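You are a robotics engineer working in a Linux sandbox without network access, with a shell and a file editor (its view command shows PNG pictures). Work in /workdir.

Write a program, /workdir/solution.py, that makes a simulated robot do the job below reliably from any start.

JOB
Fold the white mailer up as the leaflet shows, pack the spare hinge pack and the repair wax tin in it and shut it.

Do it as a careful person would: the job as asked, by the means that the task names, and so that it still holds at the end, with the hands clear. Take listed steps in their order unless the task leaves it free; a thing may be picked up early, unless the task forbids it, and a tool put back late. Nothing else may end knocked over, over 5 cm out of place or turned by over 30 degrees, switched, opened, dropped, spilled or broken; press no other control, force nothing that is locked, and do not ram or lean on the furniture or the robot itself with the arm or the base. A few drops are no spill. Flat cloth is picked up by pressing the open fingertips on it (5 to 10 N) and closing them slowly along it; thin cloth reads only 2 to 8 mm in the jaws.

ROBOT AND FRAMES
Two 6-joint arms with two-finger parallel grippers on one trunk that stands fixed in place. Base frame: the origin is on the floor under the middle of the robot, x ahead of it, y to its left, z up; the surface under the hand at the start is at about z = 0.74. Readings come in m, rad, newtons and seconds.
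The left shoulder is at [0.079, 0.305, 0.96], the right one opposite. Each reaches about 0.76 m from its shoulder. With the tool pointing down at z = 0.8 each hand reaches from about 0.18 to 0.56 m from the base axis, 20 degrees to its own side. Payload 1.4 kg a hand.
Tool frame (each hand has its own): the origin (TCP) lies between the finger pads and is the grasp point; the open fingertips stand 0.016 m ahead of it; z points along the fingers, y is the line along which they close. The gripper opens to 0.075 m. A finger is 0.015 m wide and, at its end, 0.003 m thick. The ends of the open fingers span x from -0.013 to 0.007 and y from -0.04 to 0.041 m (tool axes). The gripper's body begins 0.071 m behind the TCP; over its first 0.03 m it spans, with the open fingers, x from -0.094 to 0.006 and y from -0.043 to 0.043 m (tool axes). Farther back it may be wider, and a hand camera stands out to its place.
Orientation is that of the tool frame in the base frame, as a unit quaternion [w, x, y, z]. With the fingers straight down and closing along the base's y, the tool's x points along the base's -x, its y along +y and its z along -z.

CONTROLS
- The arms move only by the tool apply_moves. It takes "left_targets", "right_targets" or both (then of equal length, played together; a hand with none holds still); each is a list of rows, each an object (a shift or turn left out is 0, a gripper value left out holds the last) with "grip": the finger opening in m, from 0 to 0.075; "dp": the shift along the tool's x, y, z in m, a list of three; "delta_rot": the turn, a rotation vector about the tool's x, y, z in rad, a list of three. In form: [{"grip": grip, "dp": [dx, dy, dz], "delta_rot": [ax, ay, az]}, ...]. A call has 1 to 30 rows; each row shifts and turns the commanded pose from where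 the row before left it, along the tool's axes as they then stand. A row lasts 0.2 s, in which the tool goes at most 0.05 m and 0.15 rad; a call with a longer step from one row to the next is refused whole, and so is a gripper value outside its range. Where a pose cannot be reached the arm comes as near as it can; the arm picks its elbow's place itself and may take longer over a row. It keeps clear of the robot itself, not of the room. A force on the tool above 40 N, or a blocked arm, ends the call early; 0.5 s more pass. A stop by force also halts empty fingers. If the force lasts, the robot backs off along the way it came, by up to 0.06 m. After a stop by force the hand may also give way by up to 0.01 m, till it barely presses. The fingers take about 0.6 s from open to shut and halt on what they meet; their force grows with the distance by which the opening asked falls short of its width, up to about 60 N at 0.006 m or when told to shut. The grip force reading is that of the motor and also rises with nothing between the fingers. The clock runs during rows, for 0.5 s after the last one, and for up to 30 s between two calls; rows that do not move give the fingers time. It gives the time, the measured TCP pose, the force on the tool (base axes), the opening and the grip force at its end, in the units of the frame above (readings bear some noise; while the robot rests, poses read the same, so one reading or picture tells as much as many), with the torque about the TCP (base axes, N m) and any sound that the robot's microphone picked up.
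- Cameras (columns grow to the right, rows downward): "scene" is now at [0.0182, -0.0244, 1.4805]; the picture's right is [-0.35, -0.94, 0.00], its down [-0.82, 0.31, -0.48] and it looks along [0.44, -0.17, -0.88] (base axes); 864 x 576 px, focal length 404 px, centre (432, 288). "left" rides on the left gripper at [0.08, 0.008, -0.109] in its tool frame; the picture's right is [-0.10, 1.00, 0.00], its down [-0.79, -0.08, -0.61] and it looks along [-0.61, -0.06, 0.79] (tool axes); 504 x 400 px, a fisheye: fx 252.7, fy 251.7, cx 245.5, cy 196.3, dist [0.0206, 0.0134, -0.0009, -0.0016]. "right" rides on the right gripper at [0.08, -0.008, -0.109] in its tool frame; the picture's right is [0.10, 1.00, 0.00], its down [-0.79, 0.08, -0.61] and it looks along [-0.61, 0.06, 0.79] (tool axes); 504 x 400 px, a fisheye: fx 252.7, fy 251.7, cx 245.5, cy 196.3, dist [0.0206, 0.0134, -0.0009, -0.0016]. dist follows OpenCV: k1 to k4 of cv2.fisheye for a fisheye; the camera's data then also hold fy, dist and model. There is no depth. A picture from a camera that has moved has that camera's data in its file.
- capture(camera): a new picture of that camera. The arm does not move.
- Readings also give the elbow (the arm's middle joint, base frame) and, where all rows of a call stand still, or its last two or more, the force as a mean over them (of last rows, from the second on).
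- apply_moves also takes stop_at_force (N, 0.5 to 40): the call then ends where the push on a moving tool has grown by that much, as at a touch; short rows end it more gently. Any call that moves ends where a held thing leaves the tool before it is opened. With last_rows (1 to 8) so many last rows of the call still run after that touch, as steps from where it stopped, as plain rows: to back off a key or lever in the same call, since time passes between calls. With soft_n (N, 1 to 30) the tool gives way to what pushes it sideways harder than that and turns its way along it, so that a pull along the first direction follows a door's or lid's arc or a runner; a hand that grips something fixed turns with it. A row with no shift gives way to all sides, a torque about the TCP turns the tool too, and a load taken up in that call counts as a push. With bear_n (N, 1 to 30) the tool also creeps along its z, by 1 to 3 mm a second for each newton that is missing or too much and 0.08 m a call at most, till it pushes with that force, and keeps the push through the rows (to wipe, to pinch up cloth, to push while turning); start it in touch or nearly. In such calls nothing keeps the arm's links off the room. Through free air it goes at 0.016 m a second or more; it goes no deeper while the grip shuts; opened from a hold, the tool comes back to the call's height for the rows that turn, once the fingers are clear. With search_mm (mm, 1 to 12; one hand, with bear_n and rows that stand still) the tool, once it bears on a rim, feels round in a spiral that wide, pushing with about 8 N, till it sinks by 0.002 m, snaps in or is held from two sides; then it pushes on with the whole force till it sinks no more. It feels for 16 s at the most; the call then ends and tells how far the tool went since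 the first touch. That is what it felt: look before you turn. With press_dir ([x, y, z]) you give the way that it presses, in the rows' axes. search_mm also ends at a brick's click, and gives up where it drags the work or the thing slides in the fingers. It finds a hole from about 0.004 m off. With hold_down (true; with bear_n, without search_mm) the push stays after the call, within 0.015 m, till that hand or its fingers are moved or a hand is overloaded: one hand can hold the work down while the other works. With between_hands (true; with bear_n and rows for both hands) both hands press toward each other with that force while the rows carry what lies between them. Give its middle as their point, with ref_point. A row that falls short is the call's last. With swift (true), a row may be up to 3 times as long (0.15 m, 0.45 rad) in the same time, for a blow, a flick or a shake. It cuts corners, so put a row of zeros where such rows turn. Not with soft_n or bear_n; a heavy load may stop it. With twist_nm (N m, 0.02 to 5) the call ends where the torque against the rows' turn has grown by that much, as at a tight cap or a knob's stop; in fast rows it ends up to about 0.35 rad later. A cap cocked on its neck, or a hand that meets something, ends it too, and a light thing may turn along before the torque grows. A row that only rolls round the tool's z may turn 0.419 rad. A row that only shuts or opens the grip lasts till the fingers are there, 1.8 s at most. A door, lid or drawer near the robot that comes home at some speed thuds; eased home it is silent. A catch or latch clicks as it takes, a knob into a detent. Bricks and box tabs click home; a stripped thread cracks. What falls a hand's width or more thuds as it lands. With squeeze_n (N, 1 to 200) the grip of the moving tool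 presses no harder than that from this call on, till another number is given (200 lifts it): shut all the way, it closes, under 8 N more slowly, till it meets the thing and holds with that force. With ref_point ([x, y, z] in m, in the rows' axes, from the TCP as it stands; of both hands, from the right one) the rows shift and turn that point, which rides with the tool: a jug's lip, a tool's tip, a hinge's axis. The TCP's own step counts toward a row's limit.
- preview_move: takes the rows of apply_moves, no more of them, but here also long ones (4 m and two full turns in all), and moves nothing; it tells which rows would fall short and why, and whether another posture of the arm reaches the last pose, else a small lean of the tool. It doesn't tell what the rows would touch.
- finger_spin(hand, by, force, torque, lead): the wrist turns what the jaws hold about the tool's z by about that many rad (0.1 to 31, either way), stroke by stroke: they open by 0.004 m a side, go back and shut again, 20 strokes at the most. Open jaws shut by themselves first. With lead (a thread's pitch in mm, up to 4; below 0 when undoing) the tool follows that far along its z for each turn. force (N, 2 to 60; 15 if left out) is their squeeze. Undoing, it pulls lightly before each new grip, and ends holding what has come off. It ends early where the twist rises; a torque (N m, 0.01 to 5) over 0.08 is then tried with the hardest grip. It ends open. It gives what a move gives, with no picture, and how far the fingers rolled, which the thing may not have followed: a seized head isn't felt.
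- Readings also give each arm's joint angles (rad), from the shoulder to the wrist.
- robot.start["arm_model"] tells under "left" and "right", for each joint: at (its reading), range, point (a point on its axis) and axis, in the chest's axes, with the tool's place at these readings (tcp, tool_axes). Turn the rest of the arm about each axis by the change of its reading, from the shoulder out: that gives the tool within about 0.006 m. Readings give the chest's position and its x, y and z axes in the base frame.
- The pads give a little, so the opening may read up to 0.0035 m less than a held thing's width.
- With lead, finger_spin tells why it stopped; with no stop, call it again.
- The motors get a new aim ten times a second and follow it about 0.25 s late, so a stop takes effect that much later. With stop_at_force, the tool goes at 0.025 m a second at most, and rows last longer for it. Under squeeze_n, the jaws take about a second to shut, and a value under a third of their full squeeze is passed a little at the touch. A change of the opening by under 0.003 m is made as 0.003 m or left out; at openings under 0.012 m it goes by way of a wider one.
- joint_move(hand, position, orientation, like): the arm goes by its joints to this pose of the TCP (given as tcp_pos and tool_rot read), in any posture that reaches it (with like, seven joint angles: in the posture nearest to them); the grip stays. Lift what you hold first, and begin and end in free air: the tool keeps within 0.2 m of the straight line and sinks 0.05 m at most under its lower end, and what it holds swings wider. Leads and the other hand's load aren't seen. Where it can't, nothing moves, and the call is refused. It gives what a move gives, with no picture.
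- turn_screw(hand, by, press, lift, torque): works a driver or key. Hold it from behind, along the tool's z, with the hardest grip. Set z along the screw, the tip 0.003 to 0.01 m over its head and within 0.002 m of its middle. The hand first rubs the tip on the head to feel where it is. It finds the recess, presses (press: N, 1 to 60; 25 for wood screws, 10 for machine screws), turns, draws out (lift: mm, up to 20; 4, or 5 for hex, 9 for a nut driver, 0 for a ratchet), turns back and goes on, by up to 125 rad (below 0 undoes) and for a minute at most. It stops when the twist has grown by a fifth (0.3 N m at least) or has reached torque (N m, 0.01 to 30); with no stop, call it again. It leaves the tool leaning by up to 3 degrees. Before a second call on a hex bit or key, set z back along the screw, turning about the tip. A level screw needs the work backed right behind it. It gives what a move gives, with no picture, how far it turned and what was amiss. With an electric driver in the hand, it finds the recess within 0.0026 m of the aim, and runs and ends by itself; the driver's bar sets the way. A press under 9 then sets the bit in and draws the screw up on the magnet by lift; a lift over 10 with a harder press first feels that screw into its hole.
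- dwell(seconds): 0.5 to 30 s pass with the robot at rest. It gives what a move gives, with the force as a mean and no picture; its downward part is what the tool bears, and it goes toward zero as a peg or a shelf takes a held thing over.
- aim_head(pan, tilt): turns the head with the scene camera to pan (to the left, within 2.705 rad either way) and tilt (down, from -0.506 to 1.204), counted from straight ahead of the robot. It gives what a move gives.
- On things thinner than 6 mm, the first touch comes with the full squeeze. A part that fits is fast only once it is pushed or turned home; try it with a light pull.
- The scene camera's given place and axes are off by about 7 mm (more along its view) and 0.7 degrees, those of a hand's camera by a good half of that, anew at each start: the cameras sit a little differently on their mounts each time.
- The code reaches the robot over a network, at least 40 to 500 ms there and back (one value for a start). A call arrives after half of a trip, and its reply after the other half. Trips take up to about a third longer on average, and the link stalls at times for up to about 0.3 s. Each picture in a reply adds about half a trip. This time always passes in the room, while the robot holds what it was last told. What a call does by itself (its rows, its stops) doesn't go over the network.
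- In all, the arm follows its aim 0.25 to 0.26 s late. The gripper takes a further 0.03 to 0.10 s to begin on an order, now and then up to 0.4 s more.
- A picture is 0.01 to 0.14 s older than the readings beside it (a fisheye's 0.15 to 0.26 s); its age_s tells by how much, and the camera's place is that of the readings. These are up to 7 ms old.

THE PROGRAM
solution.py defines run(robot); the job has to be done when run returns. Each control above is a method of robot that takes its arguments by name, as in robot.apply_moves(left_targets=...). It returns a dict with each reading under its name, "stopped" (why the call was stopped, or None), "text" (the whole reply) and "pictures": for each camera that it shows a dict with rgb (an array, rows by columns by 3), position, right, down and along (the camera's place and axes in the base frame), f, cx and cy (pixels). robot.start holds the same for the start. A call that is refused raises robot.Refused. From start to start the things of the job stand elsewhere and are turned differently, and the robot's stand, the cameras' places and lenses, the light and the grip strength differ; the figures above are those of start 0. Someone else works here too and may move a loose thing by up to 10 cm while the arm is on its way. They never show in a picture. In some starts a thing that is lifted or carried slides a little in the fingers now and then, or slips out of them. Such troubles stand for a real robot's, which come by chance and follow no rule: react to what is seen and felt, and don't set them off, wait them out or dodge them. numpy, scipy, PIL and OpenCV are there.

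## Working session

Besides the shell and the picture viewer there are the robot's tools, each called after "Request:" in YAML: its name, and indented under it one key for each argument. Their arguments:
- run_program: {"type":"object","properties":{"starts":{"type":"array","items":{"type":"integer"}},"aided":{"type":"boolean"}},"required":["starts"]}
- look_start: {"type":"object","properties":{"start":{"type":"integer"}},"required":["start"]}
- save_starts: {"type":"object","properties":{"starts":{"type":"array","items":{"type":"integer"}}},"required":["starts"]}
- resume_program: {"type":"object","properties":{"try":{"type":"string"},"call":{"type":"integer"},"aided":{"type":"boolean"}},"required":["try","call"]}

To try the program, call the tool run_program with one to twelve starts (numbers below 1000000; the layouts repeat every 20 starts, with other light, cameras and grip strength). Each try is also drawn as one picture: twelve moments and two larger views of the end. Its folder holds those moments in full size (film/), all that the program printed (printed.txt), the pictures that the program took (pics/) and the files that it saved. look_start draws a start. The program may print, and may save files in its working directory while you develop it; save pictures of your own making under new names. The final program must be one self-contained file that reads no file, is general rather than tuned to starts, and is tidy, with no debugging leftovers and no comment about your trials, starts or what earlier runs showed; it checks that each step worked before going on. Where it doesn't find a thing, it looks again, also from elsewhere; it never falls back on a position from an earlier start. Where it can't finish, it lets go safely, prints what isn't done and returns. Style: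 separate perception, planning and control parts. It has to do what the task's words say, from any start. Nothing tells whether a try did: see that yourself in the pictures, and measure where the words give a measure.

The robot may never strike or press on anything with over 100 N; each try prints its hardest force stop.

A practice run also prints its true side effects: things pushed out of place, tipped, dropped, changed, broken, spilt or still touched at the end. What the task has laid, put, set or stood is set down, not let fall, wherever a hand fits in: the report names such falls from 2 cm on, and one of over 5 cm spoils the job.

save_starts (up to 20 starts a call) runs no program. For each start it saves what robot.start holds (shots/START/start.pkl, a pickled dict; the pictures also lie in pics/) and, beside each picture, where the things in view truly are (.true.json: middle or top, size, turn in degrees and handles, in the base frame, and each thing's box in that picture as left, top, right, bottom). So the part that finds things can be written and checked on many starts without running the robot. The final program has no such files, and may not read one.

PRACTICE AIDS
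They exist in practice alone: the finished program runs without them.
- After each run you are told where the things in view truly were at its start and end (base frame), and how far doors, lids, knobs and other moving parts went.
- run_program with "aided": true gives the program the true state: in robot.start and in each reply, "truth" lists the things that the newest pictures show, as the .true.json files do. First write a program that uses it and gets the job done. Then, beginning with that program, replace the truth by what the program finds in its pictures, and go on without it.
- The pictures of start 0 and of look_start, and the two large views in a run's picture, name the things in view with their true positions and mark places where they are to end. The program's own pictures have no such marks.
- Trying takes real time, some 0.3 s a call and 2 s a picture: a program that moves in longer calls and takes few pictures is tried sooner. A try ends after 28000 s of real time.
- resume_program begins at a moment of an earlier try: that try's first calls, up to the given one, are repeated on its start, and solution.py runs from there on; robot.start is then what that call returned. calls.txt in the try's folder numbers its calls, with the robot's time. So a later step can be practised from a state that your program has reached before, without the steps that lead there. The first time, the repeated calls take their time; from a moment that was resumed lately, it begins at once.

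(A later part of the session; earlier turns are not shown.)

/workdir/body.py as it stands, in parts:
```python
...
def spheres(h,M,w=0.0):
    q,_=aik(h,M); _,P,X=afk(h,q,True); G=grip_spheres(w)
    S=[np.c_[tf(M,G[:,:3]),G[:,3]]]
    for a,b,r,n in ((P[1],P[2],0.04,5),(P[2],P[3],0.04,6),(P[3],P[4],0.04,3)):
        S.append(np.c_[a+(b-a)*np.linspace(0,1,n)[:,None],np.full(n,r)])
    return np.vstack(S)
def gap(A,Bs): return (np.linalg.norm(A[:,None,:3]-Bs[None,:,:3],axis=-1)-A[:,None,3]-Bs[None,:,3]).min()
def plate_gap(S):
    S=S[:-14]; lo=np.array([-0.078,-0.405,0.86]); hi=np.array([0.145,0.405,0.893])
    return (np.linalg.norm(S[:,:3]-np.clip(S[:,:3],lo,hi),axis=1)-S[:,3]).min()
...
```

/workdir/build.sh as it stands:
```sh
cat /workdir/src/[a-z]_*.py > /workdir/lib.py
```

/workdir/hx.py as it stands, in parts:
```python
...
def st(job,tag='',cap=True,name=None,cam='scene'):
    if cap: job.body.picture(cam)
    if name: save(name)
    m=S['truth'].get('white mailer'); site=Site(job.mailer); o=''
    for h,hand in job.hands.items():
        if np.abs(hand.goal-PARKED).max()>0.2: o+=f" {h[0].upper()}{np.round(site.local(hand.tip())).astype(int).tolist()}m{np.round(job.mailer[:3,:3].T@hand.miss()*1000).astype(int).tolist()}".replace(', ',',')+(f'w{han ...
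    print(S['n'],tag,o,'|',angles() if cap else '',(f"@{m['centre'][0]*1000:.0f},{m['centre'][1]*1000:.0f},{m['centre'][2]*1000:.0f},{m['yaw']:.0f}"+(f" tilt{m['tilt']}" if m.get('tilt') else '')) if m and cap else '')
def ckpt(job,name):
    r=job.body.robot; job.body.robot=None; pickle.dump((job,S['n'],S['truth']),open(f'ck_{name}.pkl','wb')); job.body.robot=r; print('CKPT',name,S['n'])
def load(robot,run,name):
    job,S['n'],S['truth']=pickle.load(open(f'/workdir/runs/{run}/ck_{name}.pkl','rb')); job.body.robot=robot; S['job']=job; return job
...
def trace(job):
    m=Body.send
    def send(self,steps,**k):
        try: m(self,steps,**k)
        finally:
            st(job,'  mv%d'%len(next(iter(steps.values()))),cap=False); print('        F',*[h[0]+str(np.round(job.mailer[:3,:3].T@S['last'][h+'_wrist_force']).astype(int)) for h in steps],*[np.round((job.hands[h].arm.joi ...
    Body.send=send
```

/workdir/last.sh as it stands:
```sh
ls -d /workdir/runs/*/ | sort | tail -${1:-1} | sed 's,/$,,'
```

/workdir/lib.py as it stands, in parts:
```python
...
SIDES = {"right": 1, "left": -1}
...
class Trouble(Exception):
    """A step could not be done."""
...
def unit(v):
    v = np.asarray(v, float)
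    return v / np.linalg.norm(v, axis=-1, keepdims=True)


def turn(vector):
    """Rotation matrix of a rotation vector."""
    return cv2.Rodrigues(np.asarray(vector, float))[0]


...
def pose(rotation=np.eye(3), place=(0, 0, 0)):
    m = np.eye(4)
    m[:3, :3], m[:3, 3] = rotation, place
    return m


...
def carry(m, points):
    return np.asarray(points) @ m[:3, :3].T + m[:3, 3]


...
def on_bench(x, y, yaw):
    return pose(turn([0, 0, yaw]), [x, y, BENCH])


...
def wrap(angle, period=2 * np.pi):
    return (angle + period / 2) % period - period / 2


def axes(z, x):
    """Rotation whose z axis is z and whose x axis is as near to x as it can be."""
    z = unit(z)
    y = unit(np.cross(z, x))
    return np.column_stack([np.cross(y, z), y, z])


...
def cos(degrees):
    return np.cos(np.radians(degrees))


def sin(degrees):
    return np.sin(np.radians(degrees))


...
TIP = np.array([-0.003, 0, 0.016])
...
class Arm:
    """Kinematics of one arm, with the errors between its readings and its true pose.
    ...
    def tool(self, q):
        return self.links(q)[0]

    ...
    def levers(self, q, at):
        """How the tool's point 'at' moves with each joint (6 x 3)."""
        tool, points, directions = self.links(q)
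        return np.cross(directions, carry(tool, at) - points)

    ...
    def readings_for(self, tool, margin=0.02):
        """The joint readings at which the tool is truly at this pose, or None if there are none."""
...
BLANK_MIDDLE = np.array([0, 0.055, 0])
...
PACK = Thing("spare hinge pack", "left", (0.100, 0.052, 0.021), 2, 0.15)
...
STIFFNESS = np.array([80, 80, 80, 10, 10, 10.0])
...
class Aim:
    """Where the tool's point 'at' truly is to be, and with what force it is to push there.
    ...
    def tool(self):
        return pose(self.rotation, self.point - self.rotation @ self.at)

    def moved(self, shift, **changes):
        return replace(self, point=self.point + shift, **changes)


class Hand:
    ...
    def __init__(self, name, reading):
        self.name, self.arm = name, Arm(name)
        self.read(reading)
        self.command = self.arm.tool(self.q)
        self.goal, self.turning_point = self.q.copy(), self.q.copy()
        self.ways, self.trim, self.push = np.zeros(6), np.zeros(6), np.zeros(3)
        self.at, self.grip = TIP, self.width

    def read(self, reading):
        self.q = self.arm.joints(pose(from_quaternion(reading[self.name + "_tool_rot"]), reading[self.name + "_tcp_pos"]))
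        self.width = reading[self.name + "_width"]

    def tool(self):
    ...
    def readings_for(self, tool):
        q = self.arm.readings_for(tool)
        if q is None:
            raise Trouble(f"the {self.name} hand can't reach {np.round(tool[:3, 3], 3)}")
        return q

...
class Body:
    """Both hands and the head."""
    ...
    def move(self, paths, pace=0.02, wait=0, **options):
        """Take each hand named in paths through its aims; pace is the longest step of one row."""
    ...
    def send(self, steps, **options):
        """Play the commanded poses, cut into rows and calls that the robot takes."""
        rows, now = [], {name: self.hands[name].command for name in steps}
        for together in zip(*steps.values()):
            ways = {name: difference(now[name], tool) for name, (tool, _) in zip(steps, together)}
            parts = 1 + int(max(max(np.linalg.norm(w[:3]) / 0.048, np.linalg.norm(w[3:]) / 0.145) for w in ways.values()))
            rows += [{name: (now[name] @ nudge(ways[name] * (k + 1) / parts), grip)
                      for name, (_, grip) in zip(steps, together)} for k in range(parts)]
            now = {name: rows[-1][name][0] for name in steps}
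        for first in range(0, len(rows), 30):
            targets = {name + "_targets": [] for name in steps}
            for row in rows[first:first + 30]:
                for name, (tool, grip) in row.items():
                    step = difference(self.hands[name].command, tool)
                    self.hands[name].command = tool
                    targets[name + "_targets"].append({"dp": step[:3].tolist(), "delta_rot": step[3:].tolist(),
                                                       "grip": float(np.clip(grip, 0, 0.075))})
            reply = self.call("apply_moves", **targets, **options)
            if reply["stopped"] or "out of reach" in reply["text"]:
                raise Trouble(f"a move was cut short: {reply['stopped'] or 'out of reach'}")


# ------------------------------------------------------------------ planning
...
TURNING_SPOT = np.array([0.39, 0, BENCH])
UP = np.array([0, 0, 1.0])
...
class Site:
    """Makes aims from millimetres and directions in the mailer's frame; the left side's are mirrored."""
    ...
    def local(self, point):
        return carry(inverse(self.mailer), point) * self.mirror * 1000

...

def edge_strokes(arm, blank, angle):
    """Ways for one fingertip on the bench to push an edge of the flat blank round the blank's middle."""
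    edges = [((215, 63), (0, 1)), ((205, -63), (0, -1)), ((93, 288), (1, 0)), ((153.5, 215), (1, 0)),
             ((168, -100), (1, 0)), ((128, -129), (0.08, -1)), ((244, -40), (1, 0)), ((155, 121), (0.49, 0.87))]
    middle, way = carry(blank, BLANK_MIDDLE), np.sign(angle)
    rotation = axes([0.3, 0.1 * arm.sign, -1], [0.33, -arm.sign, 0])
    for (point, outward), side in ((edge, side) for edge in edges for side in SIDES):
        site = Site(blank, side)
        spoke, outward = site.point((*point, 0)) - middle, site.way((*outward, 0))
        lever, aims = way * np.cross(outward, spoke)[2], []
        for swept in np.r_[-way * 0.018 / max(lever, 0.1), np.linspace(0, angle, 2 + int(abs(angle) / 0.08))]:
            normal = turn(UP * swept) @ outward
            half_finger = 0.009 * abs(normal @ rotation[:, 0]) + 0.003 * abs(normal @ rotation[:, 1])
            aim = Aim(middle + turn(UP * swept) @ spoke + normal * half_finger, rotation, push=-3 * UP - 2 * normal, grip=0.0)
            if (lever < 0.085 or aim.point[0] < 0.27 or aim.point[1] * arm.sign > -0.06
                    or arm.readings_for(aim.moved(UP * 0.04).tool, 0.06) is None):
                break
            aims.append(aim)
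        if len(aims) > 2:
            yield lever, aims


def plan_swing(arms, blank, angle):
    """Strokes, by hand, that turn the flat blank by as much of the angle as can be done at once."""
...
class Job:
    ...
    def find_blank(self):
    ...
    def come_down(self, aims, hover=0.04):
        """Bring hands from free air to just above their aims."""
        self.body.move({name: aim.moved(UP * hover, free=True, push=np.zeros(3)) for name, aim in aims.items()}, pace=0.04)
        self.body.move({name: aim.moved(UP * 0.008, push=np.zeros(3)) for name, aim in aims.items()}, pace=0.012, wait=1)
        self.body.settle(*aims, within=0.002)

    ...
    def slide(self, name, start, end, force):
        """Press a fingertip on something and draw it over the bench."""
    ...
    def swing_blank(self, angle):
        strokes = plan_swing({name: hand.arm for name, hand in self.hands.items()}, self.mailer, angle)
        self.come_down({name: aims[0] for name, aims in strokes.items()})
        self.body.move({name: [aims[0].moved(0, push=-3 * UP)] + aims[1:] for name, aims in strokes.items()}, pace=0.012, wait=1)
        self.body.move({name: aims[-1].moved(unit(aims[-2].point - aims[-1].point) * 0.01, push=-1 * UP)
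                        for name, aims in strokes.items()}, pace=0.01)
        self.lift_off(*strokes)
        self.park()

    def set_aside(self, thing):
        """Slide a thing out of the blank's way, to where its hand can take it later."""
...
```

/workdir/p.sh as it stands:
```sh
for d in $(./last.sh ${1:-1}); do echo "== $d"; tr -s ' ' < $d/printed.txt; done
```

```bash
cd /workdir && cat src/d_perception.py && cat mont.py && ls runs | tail -8 && cat runs/019_start10/calls.txt | tail -30
```

```text
# ---------------------------------------------------------------- perception

class Picture:
    """A camera's picture with its lens; 'place' is the camera's pose."""

    def __init__(self, shot):
        self.rgb = np.asarray(shot["rgb"])
        self.place = pose(axes(shot["along"], shot["right"]), shot["position"])
        self.focal = np.array([shot["f"], shot.get("fy", shot["f"])])
        self.centre = np.array([shot["cx"], shot["cy"]])
        self.fisheye = shot["dist"] if shot.get("model") == "fisheye" else None
        # White card stands out best from wood and from its own brown cut edges in blue.
        self.blue = gaussian_filter(self.rgb[..., 2].astype(float), 0.7) + 25

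    def pixels(self, points, place=None):
        p = carry(inverse(self.place if place is None else place), points)
        if self.fisheye is None:
            return self.centre + self.focal * p[..., :2] / np.maximum(p[..., 2:], 1e-3)
        radius = np.linalg.norm(p[..., :2], axis=-1, keepdims=True) + 1e-12
        angle = np.arctan2(radius, p[..., 2:])
        bent = angle * np.polyval([*self.fisheye[::-1], 1], np.minimum(angle, 1.6) ** 2)
        return self.centre + self.focal * p[..., :2] * bent / radius

    def shows(self, pixels):
        inside = np.all((pixels > 4) & (pixels < np.array(self.blue.shape[::-1]) - 5), axis=-1)
        return inside if self.fisheye is None else inside & (np.linalg.norm(pixels - self.centre, axis=-1) < 265)

    def sample(self, pixels):
        return map_coordinates(self.blue, [pixels[..., 1], pixels[..., 0]], order=1, mode="nearest")

    def tint(self):
        """The light's colour, judged from the bright, nearly grey parts of the picture."""
        rgb = self.rgb[::3, ::3].reshape(-1, 3).astype(float) + 1
        grey = rgb[(rgb.min(axis=1) > 0.72 * rgb.max(axis=1)) & (rgb.max(axis=1) < 250) & (rgb.min(axis=1) > 70)]
        return np.median(grey / grey.mean(axis=1, keepdims=True), axis=0) if len(grey) > 200 else np.ones(3)

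    def from_above(self, xs, ys, height):
        """The picture as it would lie on a level plane; rows follow xs and columns ys."""
        x, y = np.meshgrid(xs, ys, indexing="ij")
        pixels = self.pixels(np.stack([x, y, np.full_like(x, height)], -1)).astype(np.float32)
        return cv2.remap(cv2.GaussianBlur(self.rgb, (0, 0), 0.6), pixels, None, cv2.INTER_LINEAR)


def edge_normals(pixels):
    """Outward unit normals of projected edges, and how many pixels a millimetre along them takes."""
    along = pixels[1] - pixels[0]
    normals = unit(along[:, ::-1] * [1, -1] + 1e-12)
    normals *= np.where(np.sum(normals * (pixels[2] - pixels[0]), axis=1) < 0, -1, 1)[:, None]
    return normals, np.linalg.norm(along, axis=1)


def nearest_steps(picture, pixels, normals, width):
    """How far along each normal the picture steps from bright to dark, and how surely."""
    offsets = np.arange(-3 * width - 2, 3 * width + 2.1, 0.5)
    level = picture.sample(pixels[:, None] + offsets[:, None] * normals[:, None])
    inner, outer, offsets = level[:, :-4], level[:, 4:], offsets[2:-2]
    step = np.clip(np.log(inner / outer) - 0.08, 0, 0.5) * (inner - outer) / np.percentile(picture.blue[::4, ::4], 90)
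    weight = np.abs(step) ** 1.5 * np.exp(-0.5 * (offsets / width) ** 2)
    total = weight.sum(axis=1)
    return weight @ offsets / (total + 1e-9), total / (total + 0.02) * picture.shows(pixels)


@dataclass
class Fit:
    values: np.ndarray
    information: np.ndarray
    matched: np.ndarray


def fit_edges(picture, project, spread, widths):
    """Find the values, near zero, for which project(values) lays a model's edges on the picture's."""
    values, prior = np.zeros(len(spread)), np.diag(np.asarray(spread, float) ** -2)
    for width in widths:
        pixels, moves = slopes(project, values)
        normals, scale = edge_normals(pixels)
        found, trust = nearest_steps(picture, pixels[0], normals, width)
        rows = np.einsum("ni,nij->nj", normals, moves[0])
        left = found
        for _ in range(4):
            weight = trust * np.minimum(1, scale / 0.8) / (1 + (left / (0.7 * width)) ** 2) / width ** 2
            information = rows.T @ (weight[:, None] * rows) + prior
            change = np.linalg.solve(information, rows.T @ (weight * found) - prior @ values)
            left = found - rows @ change
        values = values + change
    return Fit(values, information, (trust > 0.3) & (np.abs(left) < 1))


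def search_blank(picture):
    """Rough pose of the flat blank: the place and turn at which its outline meets the most edges."""
    cell, half = 0.004, 72
    xs, ys = np.arange(-0.15, 0.95, cell), np.arange(-0.75, 0.75, cell)
    level = np.log(picture.from_above(xs, ys, BENCH)[..., 2].astype(np.float32) + 25)
    gradient = np.dstack(np.gradient(gaussian_filter(level, 1.0)))
    gradient /= np.linalg.norm(gradient, axis=2, keepdims=True) + 0.03
    gradient = cv2.GaussianBlur(gradient, (0, 0), 1.0)
    best = (-np.inf, None)
    for yaw in np.radians(np.arange(0, 360, 2.5)):
        points = (OUTLINE - BLANK_MIDDLE) @ turn([0, 0, yaw]).T
        rows, columns = np.round(points[0, :, :2] / cell + half).astype(int).T
        template = np.zeros((2 * half + 1, 2 * half + 1, 2), np.float32)
        np.add.at(template, (rows, columns), unit(points[0] - points[2])[:, :2])
        _, score, _, (column, row) = cv2.minMaxLoc(cv2.matchTemplate(gradient, template, cv2.TM_CCORR))
        if score > best[0]:
            best = (score, on_bench(xs[row + half], ys[column + half], yaw) @ pose(place=-BLANK_MIDDLE))
    return best[1]


def camera_over_blank(picture, guess, widths):
    """A camera's pose in the flat blank's frame, with the fit that gave it."""
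    fit = fit_edges(picture, lambda v: picture.pixels(OUTLINE, guess @ nudge(v)), [0.015] * 3 + [0.08] * 3, widths)
    return guess @ nudge(fit.values), fit


def locate_blank(picture):
    """The flat blank's pose on the bench and the head camera's true pose, or None if it isn't seen."""
    rough = search_blank(picture)
    camera, fit = camera_over_blank(picture, inverse(rough) @ picture.place, (5, 3.5, 2.5, 1.5, 1, 1))
    if fit.matched.mean() < 0.5:
        return None
    middle = carry(picture.place @ inverse(camera), BLANK_MIDDLE)
    yaw = yaw_of(picture.place @ inverse(camera))
    blank = on_bench(*middle[:2], yaw) @ pose(place=-BLANK_MIDDLE)
    return blank, blank @ camera


@dataclass
class HandView:
    """A hand camera's picture of the flat blank, with the arm's state."""
    picture: Picture
    q: np.ndarray
    ways: np.ndarray


def calibrate_arm(arm, views, blank):
    """Set the arm's errors so that they explain where its camera truly was. Returns the views used."""
    def camera(view, errors):
        mount = inverse(arm.tool(view.q)) @ view.picture.place @ nudge(errors[12:])
        return inverse(blank) @ arm.true_tool(view.q, view.ways, errors) @ mount

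    floor = np.diag([5e-4] * 3 + [1.2e-3] * 3) ** 2
    prior = np.diag(Arm.SPREAD ** -2)
    for widths in ((14, 10, 7, 5, 3.5, 2.5, 1.5, 1), (4, 2.5, 1.5, 1, 1)):
        seen = [(view, *camera_over_blank(view.picture, camera(view, arm.errors), widths)) for view in views]
        seen = [(view, found, np.linalg.inv(0.1 * np.linalg.inv(fit.information) + floor))
                for view, found, fit in seen if fit.matched.sum() > 50]
        agreeing = 0
        for tolerance in (3000, 300, 60, 30):
            system, pull, agreeing = prior, prior @ (Arm.USUAL - arm.errors), 0
            for view, found, weight in seen:
                off, rows = slopes(lambda e: difference(found, camera(view, e)), arm.errors)
                cost = off @ weight @ off
                agreeing += cost < 60
                weight = weight / (1 + cost / tolerance)
                system, pull = system + rows.T @ weight @ rows, pull - rows.T @ weight @ off
            arm.errors = arm.errors + np.linalg.solve(system, pull)
    return agreeing


@dataclass
class Thing:
    """A thing to be packed: its size (m), its colour's channel and how much that stands out."""
    name: str
    hand: str
    size: tuple
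    channel: int
    contrast: float


PACK = Thing("spare hinge pack", "left", (0.100, 0.052, 0.021), 2, 0.15)
TIN = Thing("repair wax tin", "right", (0.052, 0.052, 0.019), 0, 0.42)


def find_thing(picture, thing, floor=BENCH, near=None):
    """Pose of the middle of the thing's underside, x along its length, or None if it isn't wholly seen."""
    cell = 0.001
    low, high = ((0.12, -0.75), (0.85, 0.75)) if near is None else (near[:2] - 0.16, near[:2] + 0.16)
    xs, ys = (np.arange(a, b, cell) for a, b in zip(low, high))
    colour = picture.from_above(xs, ys, floor + thing.size[2] / 2).astype(np.float32)
    level = np.log(colour / picture.tint() + 12)
    excess = level[..., thing.channel] - np.delete(level, thing.channel, axis=2).max(axis=2)
    mask = cv2.morphologyEx((excess > thing.contrast).astype(np.uint8), cv2.MORPH_OPEN, np.ones((3, 3)))
    # A label may cut the colour into pieces.
    count, blobs = cv2.connectedComponents(cv2.dilate(mask, np.ones((25, 25))))
    best = (0.05 * thing.contrast * np.prod(thing.size[:2]) / cell ** 2, None)
    for blob in range(1, count):
        inside = (blobs == blob) & (mask > 0)
        strength = np.clip(excess[inside] - 1.3 * thing.contrast, 0, None).sum()
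        (column, row), (a, b), angle = cv2.minAreaRect(cv2.findNonZero(inside.astype(np.uint8)))
        spare = np.array([max(a, b), min(a, b)]) * cell - thing.size[:2]
        if strength > best[0] and np.all((spare > -0.008) & (spare < 0.035)):
            yaw = np.radians(90 - angle if a > b else -angle)
            best = strength, pose(turn([0, 0, yaw]), [xs[0] + row * cell, ys[0] + column * cell, floor])
    return best[1]


import sys, cv2, numpy as np, pickle
# usage: mont.py out cols scale files...   (file may be path:x0,y0,x1,y1)
out,cols,sc=sys.argv[1],int(sys.argv[2]),float(sys.argv[3]); ims=[]
for f in sys.argv[4:]:
    crop=None
    if ':' in f: f,c=f.split(':'); crop=list(map(int,c.split(',')))
    im=pickle.load(open(f,'rb'))['rgb'][:,:,::-1].copy() if f.endswith('.pkl') else cv2.imread(f)
    if crop: im=im[crop[1]:crop[3],crop[0]:crop[2]]
    im=cv2.resize(im,None,fx=sc,fy=sc,interpolation=cv2.INTER_CUBIC if sc>1 else cv2.INTER_AREA)
    cv2.putText(im,f.split('/')[-1][:-4],(3,13),0,0.45,(0,255,255),1); ims.append(im)
H=max(i.shape[0] for i in ims); W=max(i.shape[1] for i in ims)
M=np.zeros((H*((len(ims)+cols-1)//cols),W*cols,3),np.uint8)
for k,i in enumerate(ims): M[k//cols*H:k//cols*H+i.shape[0],k%cols*W:k%cols*W+i.shape[1]]=i
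cv2.imwrite(out,M)
014_start7
015_start11
015_start13
016_start10
017_start11
017_start13
018_start10
019_start10
67 162.7 s apply_moves
68 164.3 s apply_moves
69 165.4 s apply_moves
70 168.9 s apply_moves
71 170.3 s apply_moves
72 172.6 s apply_moves
73 178.7 s apply_moves
74 178.9 s capture
75 180.0 s capture
76 186.1 s apply_moves
77 187.6 s apply_moves
78 190.6 s apply_moves
79 191.8 s apply_moves
80 194.4 s apply_moves
81 200.7 s apply_moves
82 201.0 s capture
83 202.1 s capture
84 208.4 s apply_moves
85 210.1 s apply_moves
86 211.3 s apply_moves
87 213.8 s apply_moves
88 215.0 s apply_moves
89 217.2 s apply_moves
90 223.5 s apply_moves
91 223.8 s capture
92 224.8 s capture
93 230.9 s apply_moves
94 232.5 s apply_moves
95 233.7 s apply_moves
96 239.4 s apply_moves
```

View /workdir/start0/pics/000_scene.png

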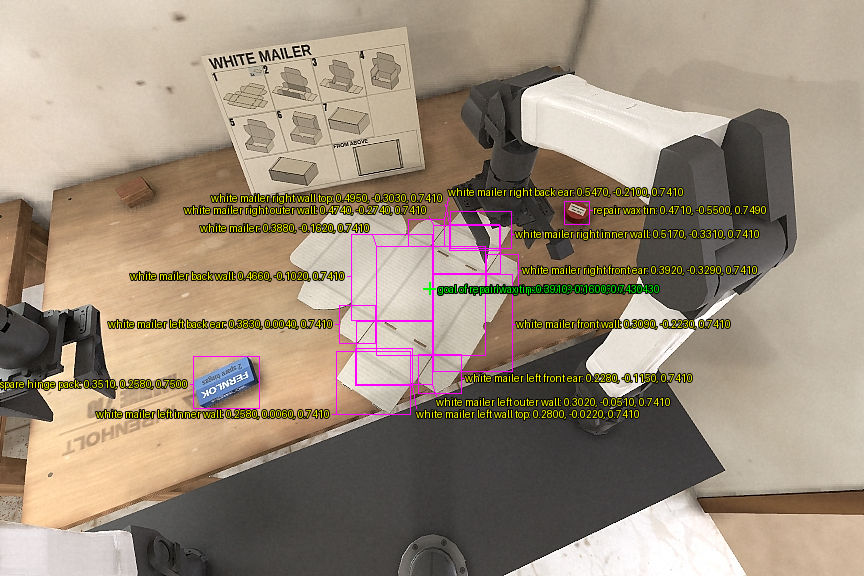

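```bash
cd /workdir && sh p.sh 1 | head -60; cat > solution.py <<'E'
import sys; sys.path.insert(0,'/workdir')
from hx import *
@guard
def run(robot):
    job=load(robot,'016_start10','surveyed'); job.find_blank(); job.set_aside(PACK); job.find_blank(); s=Body.send
    job.slide('right',carry(job.mailer,BLANK_MIDDLE)+UP*.003,TURNING_SPOT+UP*.003,14); job.find_blank(); st(job); ckpt(job,'mid')
    trace(job)
    P=plan_swing({h:job.hands[h].arm for h in SIDES},job.mailer,-1); print([(h,Site(job.mailer).local(A[0].point).round(),A[0].point,A[-1].point,len(A)) for h,A in P.items()])
    job.come_down({name: aims[0] for name, aims in P.items()})
    job.body.move({name: [aims[0].moved(0, push=-3 * UP)] for name, aims in P.items()}, pace=0.012, wait=1)
    st(job,name='a0'); 
    for h in P: st(job,name='a0'+h,cam=h)
    for i in range(1,len(P['left'])):
        job.body.move({name: aims[i] for name, aims in P.items()}, pace=0.012, wait=1)
        st(job,name=f'a{i}')
        if i in (1,2,4): st(job,name=f'a{i}left',cam='left')
E
```

```text
== /workdir/runs/019_start10
49 mv15 R[-7,51,42]m[-7,-4,-1] | 
 F r[ 2 -6 0] [ 0 30 -34 -9 15 3]
50 mv4 R[-8,52,10]m[-8,-3,-1] | 
 F r[0 0 2] [ -2 27 6 -11 13 3]
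51 mv2 R[-1,55,10]m[-1,0,-1] | 
 F r[ 2 -7 1] [-11 26 -25 24 11 12]
52 mv19 R[-125,31,1]m[-16,-4,-2] | 
 F r[10 -4 15] [ 38 93 -3 -101 -102 13]
53 mv10 R[-129,32,40]m[-3,1,-1] | 
 F r[ 1 0 -3] [ 4 -43 -13 22 -10 15]
54 mv14 | 
 F r[2 2 1] [-13 -22 22 18 -4 -22]
56 | @345,-22,742,-81
[('left', array([-179., 196., 0.]), 9), ('right', array([213., 84., 0.]), 9)]
66 [ 0.355 -0.007 0.74 ] | @305,3,742,-100
[('left', array([-180., 196., 0.]), 6), ('right', array([213., 87., 0.]), 6)]
75 [0.324 0.003 0.74 ] | @276,20,742,-107
[('left', array([-180., 196., 0.]), 5), ('right', array([144., 156., 0.]), 5)]
83 [0.311 0.008 0.74 ] | @265,29,742,-111
[('left', array([-180., 196., 0.]), 4), ('right', array([144., 156., 0.]), 4)]
92 [0.305 0.012 0.74 ] | @260,35,742,-114
[('left', array([-143., 152., 0.]), 13), ('right', array([179., 196., 0.]), 13)]
 ! 96 stops so far: 1
 ! 96 stopped in row 25 (right hand): the arm was blocked; the commanded pose is now the measured one
TROUBLE 96 a move was cut short: stopped in row 25 (right hand): the arm was blocked; the commanded pose is now the measured one ['run:10', 'swing_blank:814', 'move:606']
 
```

Request:
resume_program:
  try: "016_start10"
  call: 39
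  aided: true

```text
start 10: the program ran to its end; ended at 160 s after 45 calls; force stops 0; side effects: spares box right inner is still touched; picture: runs/020_start10/film.png
truly, at the start (base frame, m): white mailer middle [0.377, -0.113, 0.741], turned -81.0 degrees; spare hinge pack middle [0.267, 0.236, 0.75], turned -94.0 degrees; white mailer inside top [0.381, -0.112, 0.743], turned -81.0 degrees; repair wax tin middle [0.395, -0.543, 0.749], turned -162.0 degrees; white mailer right inner wall middle [0.411, -0.322, 0.741], turned to 0.0 degrees (shut 90.0, open 0.0); white mailer right front ear middle [0.302, -0.262, 0.741], turned to -0.0 degrees (shut 90.0, open 0.0); white mailer right wall top middle [0.405, -0.288, 0.741], turned to 0.0 degrees (shut 90.0, open 0.0); white mailer right outer wall middle [0.399, -0.252, 0.741], turned to 0.0 degrees (shut 90.0, open 0.0); white mailer right back ear middle [0.495, -0.231, 0.741], turned to 0.0 degrees (shut 90.0, open 0.0); white mailer front wall middle [0.279, -0.129, 0.741], turned to 0.0 degrees (shut 90.0, open 0.0); white mailer back wall middle [0.475, -0.097, 0.741], turned to -0.0 degrees (shut 90.0, open 0.0); white mailer right lid wing middle [0.591, -0.201, 0.741], turned to 0.0 degrees (shut 90.0, open 0.0); white mailer left inner wall middle [0.343, 0.097, 0.741], turned to 0.0 degrees (shut 90.0, open 0.0); white mailer left wall top middle [0.349, 0.062, 0.741], turned to 0.0 degrees (shut 90.0, open 0.0); white mailer left front ear middle [0.259, 0.005, 0.741], turned to -0.0 degrees (shut 90.0, open 0.0); white mailer lid middle [0.571, -0.082, 0.741], turned to 0.0 degrees (shut 90.0, open 0.0)
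truly, at the end (base frame, m): white mailer middle [0.306, 0.005, 0.742], turned -100.0 degrees; spare hinge pack middle [0.428, 0.434, 0.75], turned -78.0 degrees; white mailer inside top [0.31, 0.005, 0.743], turned -100.0 degrees; white mailer left lid wing middle [0.522, 0.091, 0.742], turned to 0.0 degrees (shut 90.0, open 0.0); white mailer right inner wall middle [0.27, -0.203, 0.741], turned to 0.0 degrees (shut 90.0, open 0.0); white mailer right wall top middle [0.276, -0.169, 0.741], turned to -0.0 degrees (shut 90.0, open 0.0); white mailer right back ear middle [0.379, -0.144, 0.742], turned to 0.1 degrees (shut 90.0, open 0.0); white mailer right outer wall middle [0.282, -0.133, 0.742], turned to -0.0 degrees (shut 90.0, open 0.0); white mailer left back ear middle [0.426, 0.121, 0.742], turned to 0.0 degrees (shut 90.0, open 0.0); white mailer right lid wing middle [0.48, -0.148, 0.742], turned to 0.0 degrees (shut 90.0, open 0.0); white mailer lid middle [0.5, -0.029, 0.741], turned to 0.0 degrees (shut 90.0, open 0.0); white mailer right front ear middle [0.187, -0.11, 0.742], turned to 0.0 degrees (shut 90.0, open 0.0); white mailer tuck flap middle [0.592, -0.045, 0.742], turned to 0.0 degrees (shut 90.0, open 0.0); white mailer back wall middle [0.404, -0.012, 0.741], turned to 0.0 degrees (shut 90.0, open 0.0); white mailer left wall top middle [0.337, 0.18, 0.742], turned to -0.0 degrees (shut 90.0, open 0.0); white mailer left outer wall middle [0.331, 0.144, 0.742], turned to 0.0 degrees (shut 90.0, open 0.0)
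truly, parts that move: white mailer right inner wall turns from 90 (shut) to 0 (open) degrees: 0 at the start, 0 to 0 on the way, 0 at the end; white mailer right front ear turns from 90 (shut) to 0 (open) degrees: -0 at the start, -0 to -0 on the way, 0 at the end; white mailer right wall top turns from 90 (shut) to 0 (open) degrees: 0 at the start, 0 to 0 on the way, -0 at the end; white mailer right outer wall turns from 90 (shut) to 0 (open) degrees: 0 at the start, 0 to 0 on the way, -0 at the end; white mailer right back ear turns from 90 (shut) to 0 (open) degrees: 0 at the start, 0 to 0.1 on the way, 0.1 at the end; white mailer front wall turns from 90 (shut) to 0 (open) degrees: 0 at the start, 0 to 0 on the way, 0 at the end; white mailer back wall turns from 90 (shut) to 0 (open) degrees: -0 at the start, -0 to -0 on the way, 0 at the end; white mailer right lid wing turns from 90 (shut) to 0 (open) degrees: 0 at the start, 0 to 0 on the way, 0 at the end
```

```bash
cd /workdir && sh p.sh 1; cd runs/020_start10; python ../../mont.py /tmp/m.png 3 1.0 a0.pkl:180,80,684,480 a2.pkl:180,80,684,480 a8.pkl:180,80,684,480 a0left.pkl a2left.pkl a4left.pkl
```

```text
== /workdir/runs/020_start10
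58 | @345,-20,741,-81
CKPT mid 58
[('left', array([-179., 196., 0.]), array([0.506, 0.187, 0.74 ]), array([0.604, 0.08 , 0.74 ]), 9), ('right', array([213., 84., 0.]), array([ 0.459, -0.218, 0.74 ]), array([ 0.332, -0.218, 0.74 ]), 9)]
59 mv14 R[214,83,40]m[1,-1,0] L[-179,193,39]m[1,-3,-1] | 
 F l[-3 -4 1] r[0 0 2] [ 3 23 -23 -27 -14 -13] [ 4 23 11 -20 12 -21]
60 mv4 R[215,84,8]m[1,-1,0] L[-179,193,7]m[1,-3,-1] | 
 F l[-1 1 2] r[0 1 2] [ 2 24 13 -28 -16 -8] [ 5 21 15 -26 11 -10]
61 mv2 R[214,84,8]m[1,-1,0] L[-180,197,8]m[-1,1,0] | 
 F l[-1 -4 0] [ -5 22 -19 -25 12 13]
62 mv2 R[215,79,-1]m[2,-5,-1] L[-181,195,0]m[-2,-1,0] | 
 F l[ 0 -2 11] r[ 0 -2 10] [ -6 42 24 -13 0 16] [ 5 38 21 -19 0 -7]
63 R[215,79,-1]m[2,-5,-1] L[-181,195,0]m[-2,-1,0] | @345,-20,741,-81
64 R[215,79,-1]m[2,-5,-1] L[-181,195,0]m[-2,-1,0] | @345,-20,741,-81
65 R[215,79,-1]m[2,-5,-1] L[-181,195,0]m[-2,-1,0] | @345,-20,741,-81
66 mv4 R[216,66,-1]m[1,-2,-1] L[-179,195,0]m[-16,-20,0] | 
 F l[ -6 -10 11] r[0 6 0] [ 17 59 -28 -87 -51 -1] [ 5 -10 24 61 -5 20]
67 R[216,66,-1]m[1,-2,-1] L[-179,195,0]m[-16,-20,0] | @345,-20,741,-81
68 R[216,66,-1]m[1,-2,-1] L[-179,195,0]m[-16,-20,0] | @345,-20,741,-81
69 mv3 R[218,47,0]m[3,-4,0] L[-178,196,0]m[-28,-31,0] | 
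 F l[ -9 -10 13] r[0 5 1] [ 17 61 -24 -151 -77 -13] [ 7 -4 24 44 -8 16]
70 R[218,47,0]m[3,-4,0] L[-178,196,0]m[-28,-31,0] | @339,-20,742,-84
71 R[218,47,0]m[3,-4,0] L[-178,196,0]m[-28,-31,0] | @339,-20,742,-84
72 mv3 R[218,32,0]m[3,-4,0] L[-178,196,0]m[-41,-42,0] | 
 F l[-10 -12 14] r[0 4 1] [ 23 72 -41 -192 -96 -17] [ 10 -7 28 38 -12 20]
73 R[218,32,0]m[3,-4,0] L[-178,196,0]m[-41,-42,0] | @333,-18,742,-87
74 mv3 R[216,15,0]m[3,-4,0] L[-177,196,0]m[-55,-52,-1] | 
 F l[-12 -13 16] r[0 4 0] [ 30 75 -45 -245 -113 -25] [ 9 -6 27 35 -17 21]
75 R[216,15,0]m[3,-4,0] L[-177,196,0]m[-55,-52,-1] | @327,-14,742,-89
76 R[216,15,0]m[3,-4,0] L[-177,196,0]m[-55,-52,-1] | @327,-14,742,-89
77 mv3 R[212,0,0]m[3,-4,0] L[-176,197,-1]m[-69,-60,-1] | 
 F l[-13 -14 15] r[1 4 2] [ 35 77 -57 -285 -140 -33] [ 9 -6 29 26 -20 23]
78 R[212,0,0]m[3,-4,0] L[-176,197,-1]m[-69,-60,-1] | @322,-11,742,-92
79 mv3 R[209,-15,0]m[4,-3,0] L[-166,202,-1]m[-76,-62,-1] | 
 F l[-14 -14 15] r[3 4 1] [ 40 72 -49 -310 -144 -35] [ 13 -6 26 30 -22 26]
80 R[209,-15,0]m[4,-3,0] L[-166,202,-1]m[-76,-62,-1] | @316,-7,742,-95
81 mv4 R[202,-29,0]m[3,-2,0] L[-147,213,-1]m[-73,-58,-1] | 
 F l[-13 -12 12] r[2 4 1] [ 38 71 -43 -300 -140 -34] [ 11 -10 31 25 -26 19]
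82 R[202,-29,0]m[3,-2,0] L[-147,213,-1]m[-73,-58,-1] | @311,-1,742,-97
83 mv4 R[194,-44,0]m[1,-3,0] L[-126,224,-1]m[-69,-52,-1] | 
 F l[-13 -14 13] r[1 5 0] [ 38 77 -50 -269 -128 -27] [ 6 -8 31 12 -30 19]
84 R[194,-44,0]m[1,-3,0] L[-126,224,-1]m[-69,-52,-1] | @306,5,742,-100
 
```

View /tmp/m.png

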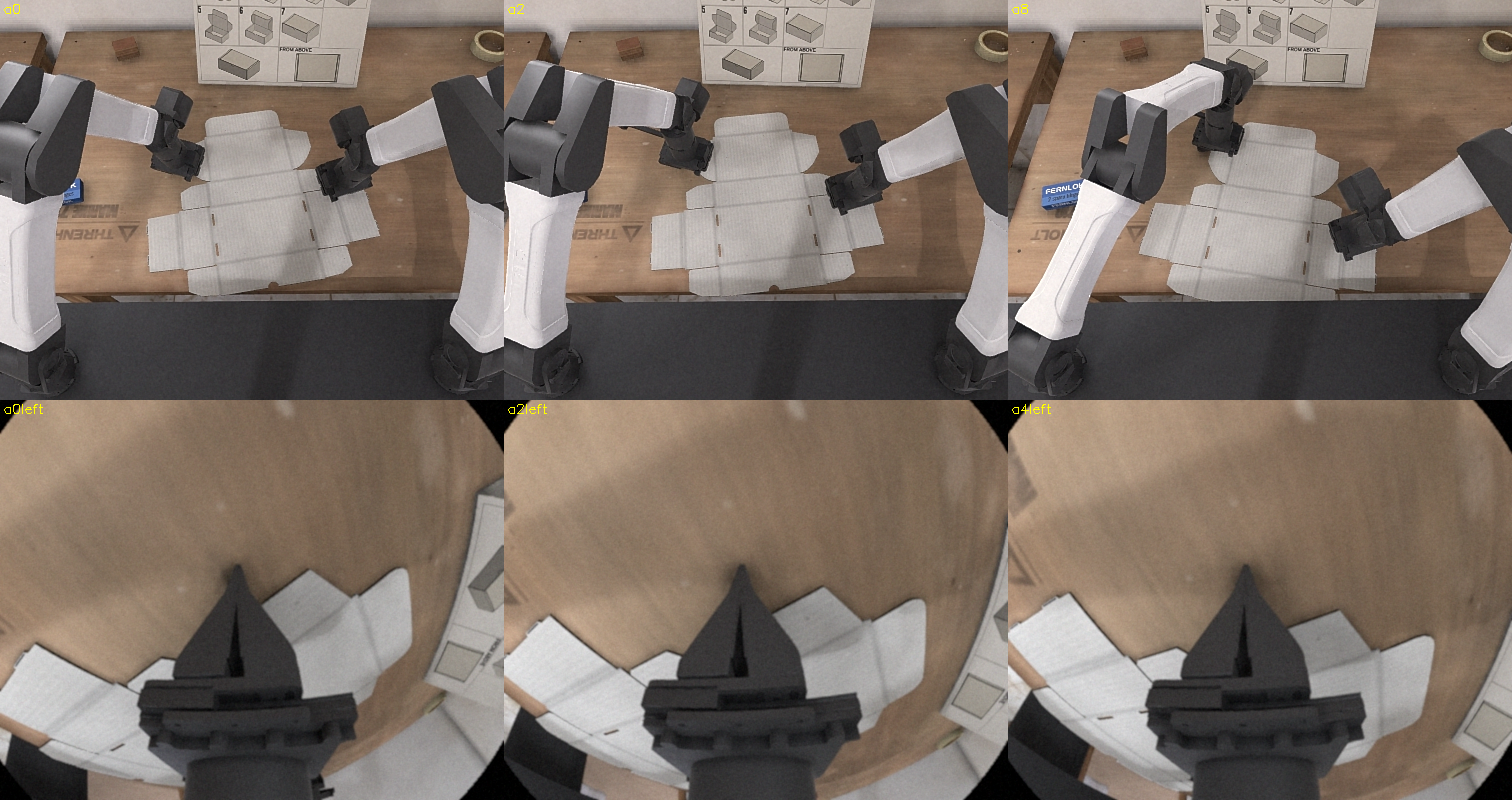

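```bash
cd /workdir
cat > /tmp/j.py <<'E'
import sys; sys.path.insert(0,'/workdir')
from lib import *
arm=Arm('left')
for cam in ([0.33,1,0],[-1,0,0],[0,-1,0]):
  print('cam',cam)
  for x in (0.27,0.32,0.37,0.42,0.47,0.52,0.57):
    o=''
    for lean in (-20,-10,-5,0,5,10,17):
        p=np.array([x,0.21,0.74]); R=axes([sin(lean),0,-cos(lean)],cam)
        q=arm.readings_for(Aim(p,R).tool,0.06)
        if q is None: o+='      --   '; continue
        J=arm.levers(q,TIP); C=J.T@(J/STIFFNESS[:,None])*1000
        o+=f'  {C[2,2]:.1f}/{(C[2,2]-C[2,0])/C[2,2]:5.2f}'
    print(x,o)
E
python /tmp/j.py
```

```text
cam [0.33, 1, 0]
0.27   1.4/ 1.76  0.9/ 0.92  0.9/ 0.25  0.9/-0.38  0.9/-0.77  1.1/-0.90  1.3/-0.82
0.32   1.7/ 1.50  1.3/ 0.75  1.2/ 0.23  1.2/-0.24  1.3/-0.55  1.4/-0.69  1.8/-0.67
0.37   2.1/ 1.31  1.6/ 0.67  1.6/ 0.27  1.6/-0.10  1.7/-0.35  1.9/-0.48  2.2/-0.49
0.42   2.5/ 1.17  2.1/ 0.64  2.1/ 0.32  2.1/ 0.04  2.2/-0.17  2.4/-0.29  2.8/-0.33
0.47   3.1/ 1.09  2.7/ 0.64  2.6/ 0.39  2.7/ 0.16  2.8/-0.02  3.0/-0.13  3.4/-0.18
0.52       --     3.3/ 0.67  3.2/ 0.46  3.3/ 0.27  3.4/ 0.12  3.7/ 0.02  4.1/-0.04
0.57       --         --         --     4.0/ 0.38  4.2/ 0.24  4.4/ 0.14  4.9/ 0.08
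cam [-1, 0, 0]
0.27   2.1/ 1.97  1.3/ 1.87  1.0/ 1.57  0.8/ 0.98  0.8/ 0.14  0.8/-0.69  0.9/-1.30
0.32   2.4/ 1.76  1.6/ 1.57  1.4/ 1.28  1.2/ 0.79  1.1/ 0.18  1.1/-0.41  1.3/-0.90
0.37   2.8/ 1.59  2.0/ 1.36  1.7/ 1.09  1.6/ 0.70  1.5/ 0.25  1.5/-0.18  1.7/-0.58
0.42   3.3/ 1.45  2.5/ 1.22  2.2/ 0.98  2.0/ 0.67  1.9/ 0.32  2.0/-0.01  2.2/-0.33
0.47       --     3.0/ 1.13  2.7/ 0.93  2.6/ 0.67  2.5/ 0.40  2.5/ 0.14  2.7/-0.13
0.52       --         --     3.4/ 0.93  3.2/ 0.70  3.1/ 0.48  3.2/ 0.26  3.4/ 0.03
0.57       --         --         --         --         --     3.9/ 0.38  4.1/ 0.17
cam [0, -1, 0]
0.27   1.5/ 1.79  1.0/ 0.99  0.9/ 0.26  0.9/-0.46  1.0/-0.95  1.2/-1.14  1.6/-1.05
0.32   1.8/ 1.52  1.3/ 0.83  1.2/ 0.29  1.2/-0.25  1.3/-0.64  1.5/-0.83  2.0/-0.83
0.37   2.2/ 1.33  1.7/ 0.74  1.6/ 0.33  1.6/-0.07  1.7/-0.38  1.9/-0.55  2.4/-0.60
0.42   2.6/ 1.20  2.2/ 0.71  2.1/ 0.39  2.1/ 0.08  2.2/-0.17  2.4/-0.33  2.9/-0.40
0.47   3.2/ 1.12  2.7/ 0.70  2.7/ 0.45  2.7/ 0.20  2.8/-0.00  3.0/-0.14  3.5/-0.23
0.52       --     3.4/ 0.73  3.3/ 0.51  3.3/ 0.31  3.4/ 0.14  3.7/ 0.01  4.1/-0.08
0.57       --         --         --     4.0/ 0.42  4.2/ 0.26  4.4/ 0.15  4.9/ 0.06
```

```bash
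cd /workdir && python - <<'E'
s=open('src/f_planning.py').read()
a=s.index('def edge_strokes'); 
s=s[:a]+'''def trailing(arm, point, way):
    """An aim for shut fingers that slide over the bench that way, or None if they would dig in."""
    out = unit((point - arm.shoulder) * [1, 1, 0])
    for lean in (0, 0.1, 0.2, 0.3, 0.4):
        aim = Aim(point, axes(lean * out - 0.2 * way - UP, -out), push=2 * way - 2 * UP, grip=0.0)
        q = arm.readings_for(aim.tool, 0.08)
        if q is not None and arm.readings_for(aim.moved(UP * 0.04).tool, 0.04) is not None:
            levers = arm.levers(q, TIP)
            give = levers.T @ (levers[:, 2] / STIFFNESS)
            return aim if give @ way < 0.65 * give[2] else None
    return None


def edge_strokes(arm, blank, angle):
    """Ways for one fingertip on the bench to push an edge of the flat blank round the blank's middle."""
    edges = [((215, 63), (0, 1)), ((205, -63), (0, -1)), ((93, 288), (1, 0)), ((153.5, 215), (1, 0)),
             ((168, -100), (1, 0)), ((128, -129), (0.08, -1)), ((244, -40), (1, 0)), ((155, 121), (0.49, 0.87))]
    middle, way = carry(blank, BLANK_MIDDLE), np.sign(angle)
    for (point, outward), side in ((edge, side) for edge in edges for side in SIDES):
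        site = Site(blank, side)
        spoke, outward = site.point((*point, 0)) - middle, site.way((*outward, 0))
        lever, aims = way * np.cross(outward, spoke)[2], []
        if lever < 0.085:
            continue
        for swept in np.r_[-way * 0.014 / lever, np.linspace(0, angle, 2 + int(abs(angle) / 0.08))]:
            normal, edge = turn(UP * swept) @ outward, turn(UP * swept) @ spoke
            aim = trailing(arm, middle + edge, unit(way * np.cross(UP, edge)))
            if aim is None or aim.point[0] < 0.27 or aim.point[1] * arm.sign > -0.06:
                break
            aims.append(aim.moved(normal * (np.abs(normal @ aim.rotation) @ [0.01, 0.003, 0])))
        if len(aims) > 2:
            yield lever, aims


def plan_swing(arms, blank, angle):
    """Strokes, by hand, that turn the flat blank by as much of the angle as can be done at once."""
    options = {name: list(edge_strokes(arm, blank, angle)) for name, arm in arms.items()}
    plans = [(min(len(a), len(b)) + 10 * min(p, q), {"left": a[:len(b)], "right": b[:len(a)]})
             for p, a in options["left"] for q, b in options["right"]
             if all(np.linalg.norm(m.point - n.point) > 0.28 for m, n in zip(a, b))]
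    # One hand alone also shifts the blank, so it is only used for a short way.
    plans += [(0.4 * len(aims[:9]) + lever, {name: aims[:9]}) for name in arms for lever, aims in options[name]]
    if not plans:
        raise Trouble("no edge of the flat mailer can be pushed round")
    return max(plans, key=lambda plan: plan[0])[1]

'''
open('src/f_planning.py','w').write(s)
s=open('src/e_control.py').read()
s=s.replace('''        self.read(reading)
        self.command = self.arm.tool(self.q)
        self.goal, self.turning_point = self.q.copy(), self.q.copy()
        self.ways, self.trim, self.push = np.zeros(6), np.zeros(6), np.zeros(3)
        self.at, self.grip = TIP, self.width
''','''        self.read(reading)
        self.at, self.grip = TIP, self.width
        self.start_afresh()

    def start_afresh(self):
        """Take the measured pose as the commanded one, as the robot does after a stop."""
        self.command = self.arm.tool(self.q)
        self.goal, self.turning_point = self.q.copy(), self.q.copy()
        self.ways, self.trim, self.push = np.zeros(6), np.zeros(6), np.zeros(3)
''')
s=s.replace('''            if reply["stopped"] or "out of reach" in reply["text"]:
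''','''            if reply["stopped"] or "out of reach" in reply["text"]:
                for name in steps:
                    self.hands[name].start_afresh()
''')
open('src/e_control.py','w').write(s)
s=open('src/g_job.py').read()
s=s.replace("[aims[0].moved(0, push=-3 * UP)] + aims[1:]","[aims[0].moved(0, push=-2 * UP)] + aims[1:]")
open('src/g_job.py','w').write(s)
E
sh build.sh; cat > /tmp/j.py <<'E'
import sys; sys.path.insert(0,'/workdir')
from lib import *
import body
arms={h:Arm(h) for h in SIDES}
for yaw in range(-80,91,10):
    b=on_bench(*TURNING_SPOT[:2],np.radians(yaw))@pose(place=-BLANK_MIDDLE)
    P=plan_swing(arms,b,wrap(np.radians(-90-yaw+0.01)))
    g=min(body.gap(*[body.spheres(h,a.tool) for h,a in zip(P,A)]) for A in zip(*P.values())) if len(P)>1 else 0
    pg=min(body.plate_gap(body.spheres(h,a.tool)) for h in P for a in P[h])
    print(yaw,[(h,Site(b).local(A[0].point).round().tolist()[:2],A[0].point[:2].round(2).tolist(),len(A)) for h,A in P.items()],round(g,3),round(pg,3))
E
python /tmp/j.py
cat > solution.py <<'E'
import sys; sys.path.insert(0,'/workdir')
from hx import *
@guard
def run(robot):
    job=load(robot,'020_start10','mid')
    for a in (-1,-1,-1,-1,1,1,1,0.06,-0.06):
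        P=plan_swing({h:job.hands[h].arm for h in SIDES},job.mailer,a); print([(h,Site(job.mailer).local(A[0].point).round(),len(A)) for h,A in P.items()])
        job.swing_blank(a); job.find_blank(); st(job,carry(job.mailer,BLANK_MIDDLE))
E
```

```text
-80 [('left', [-174.0, 200.0], [0.5, 0.2], 5), ('right', [213.0, 87.0], [0.46, -0.2], 5)] 0.27 0.123
-70 [('left', [-175.0, 200.0], [0.47, 0.21], 7), ('right', [213.0, 87.0], [0.49, -0.19], 7)] 0.27 0.123
-60 [('left', [-176.0, 200.0], [0.43, 0.23], 9), ('right', [213.0, 87.0], [0.52, -0.17], 9)] 0.27 0.123
-50 [('left', [-177.0, 200.0], [0.39, 0.23], 11), ('right', [213.0, 87.0], [0.55, -0.14], 11)] 0.27 0.123
-40 [('left', [-177.0, 200.0], [0.35, 0.23], 13), ('right', [213.0, 86.0], [0.57, -0.11], 13)] 0.27 0.117
-30 [('left', [-177.0, 200.0], [0.31, 0.21], 16), ('right', [213.0, 86.0], [0.59, -0.08], 16)] 0.264 0.079
-20 [('left', [-177.0, 200.0], [0.27, 0.2], 18), ('right', [265.0, -2.0], [0.62, -0.14], 18)] 0.333 0.011
-10 [('left', [-117.0, 281.0], [0.31, 0.24], 16), ('right', [192.0, -83.0], [0.55, -0.17], 16)] 0.318 0.016
0 [('left', [-117.0, 281.0], [0.27, 0.23], 18), ('right', [191.0, -83.0], [0.58, -0.14], 18)] 0.319 0.016
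10 [('left', [146.0, 146.0], [0.52, 0.12], 3), ('right', [-104.0, -148.0], [0.32, -0.22], 3)] 0.233 0.004
20 [('left', [147.0, 147.0], [0.5, 0.14], 5), ('right', [-104.0, -148.0], [0.36, -0.23], 5)] 0.233 0.007
30 [('left', [147.0, 148.0], [0.47, 0.15], 8), ('right', [-104.0, -149.0], [0.4, -0.23], 8)] 0.233 -0.001
40 [('left', [148.0, 149.0], [0.44, 0.17], 10), ('right', [-104.0, -151.0], [0.44, -0.22], 10)] 0.233 0.001
50 [('left', [148.0, 150.0], [0.41, 0.17], 12), ('right', [-104.0, -152.0], [0.48, -0.21], 12)] 0.233 0.003
60 [('left', [148.0, 151.0], [0.38, 0.18], 14), ('right', [-104.0, -153.0], [0.52, -0.19], 14)] 0.233 0.004
70 [('left', [148.0, 151.0], [0.35, 0.17], 16), ('right', [-104.0, -153.0], [0.55, -0.17], 16)] 0.233 0.006
80 [('left', [148.0, 151.0], [0.32, 0.16], 19), ('right', [-104.0, -154.0], [0.58, -0.14], 19)] 0.233 0.0
90 [('left', [148.0, 151.0], [0.29, 0.15], 21), ('right', [-104.0, -153.0], [0.6, -0.1], 21)] 0.233 0.002
```

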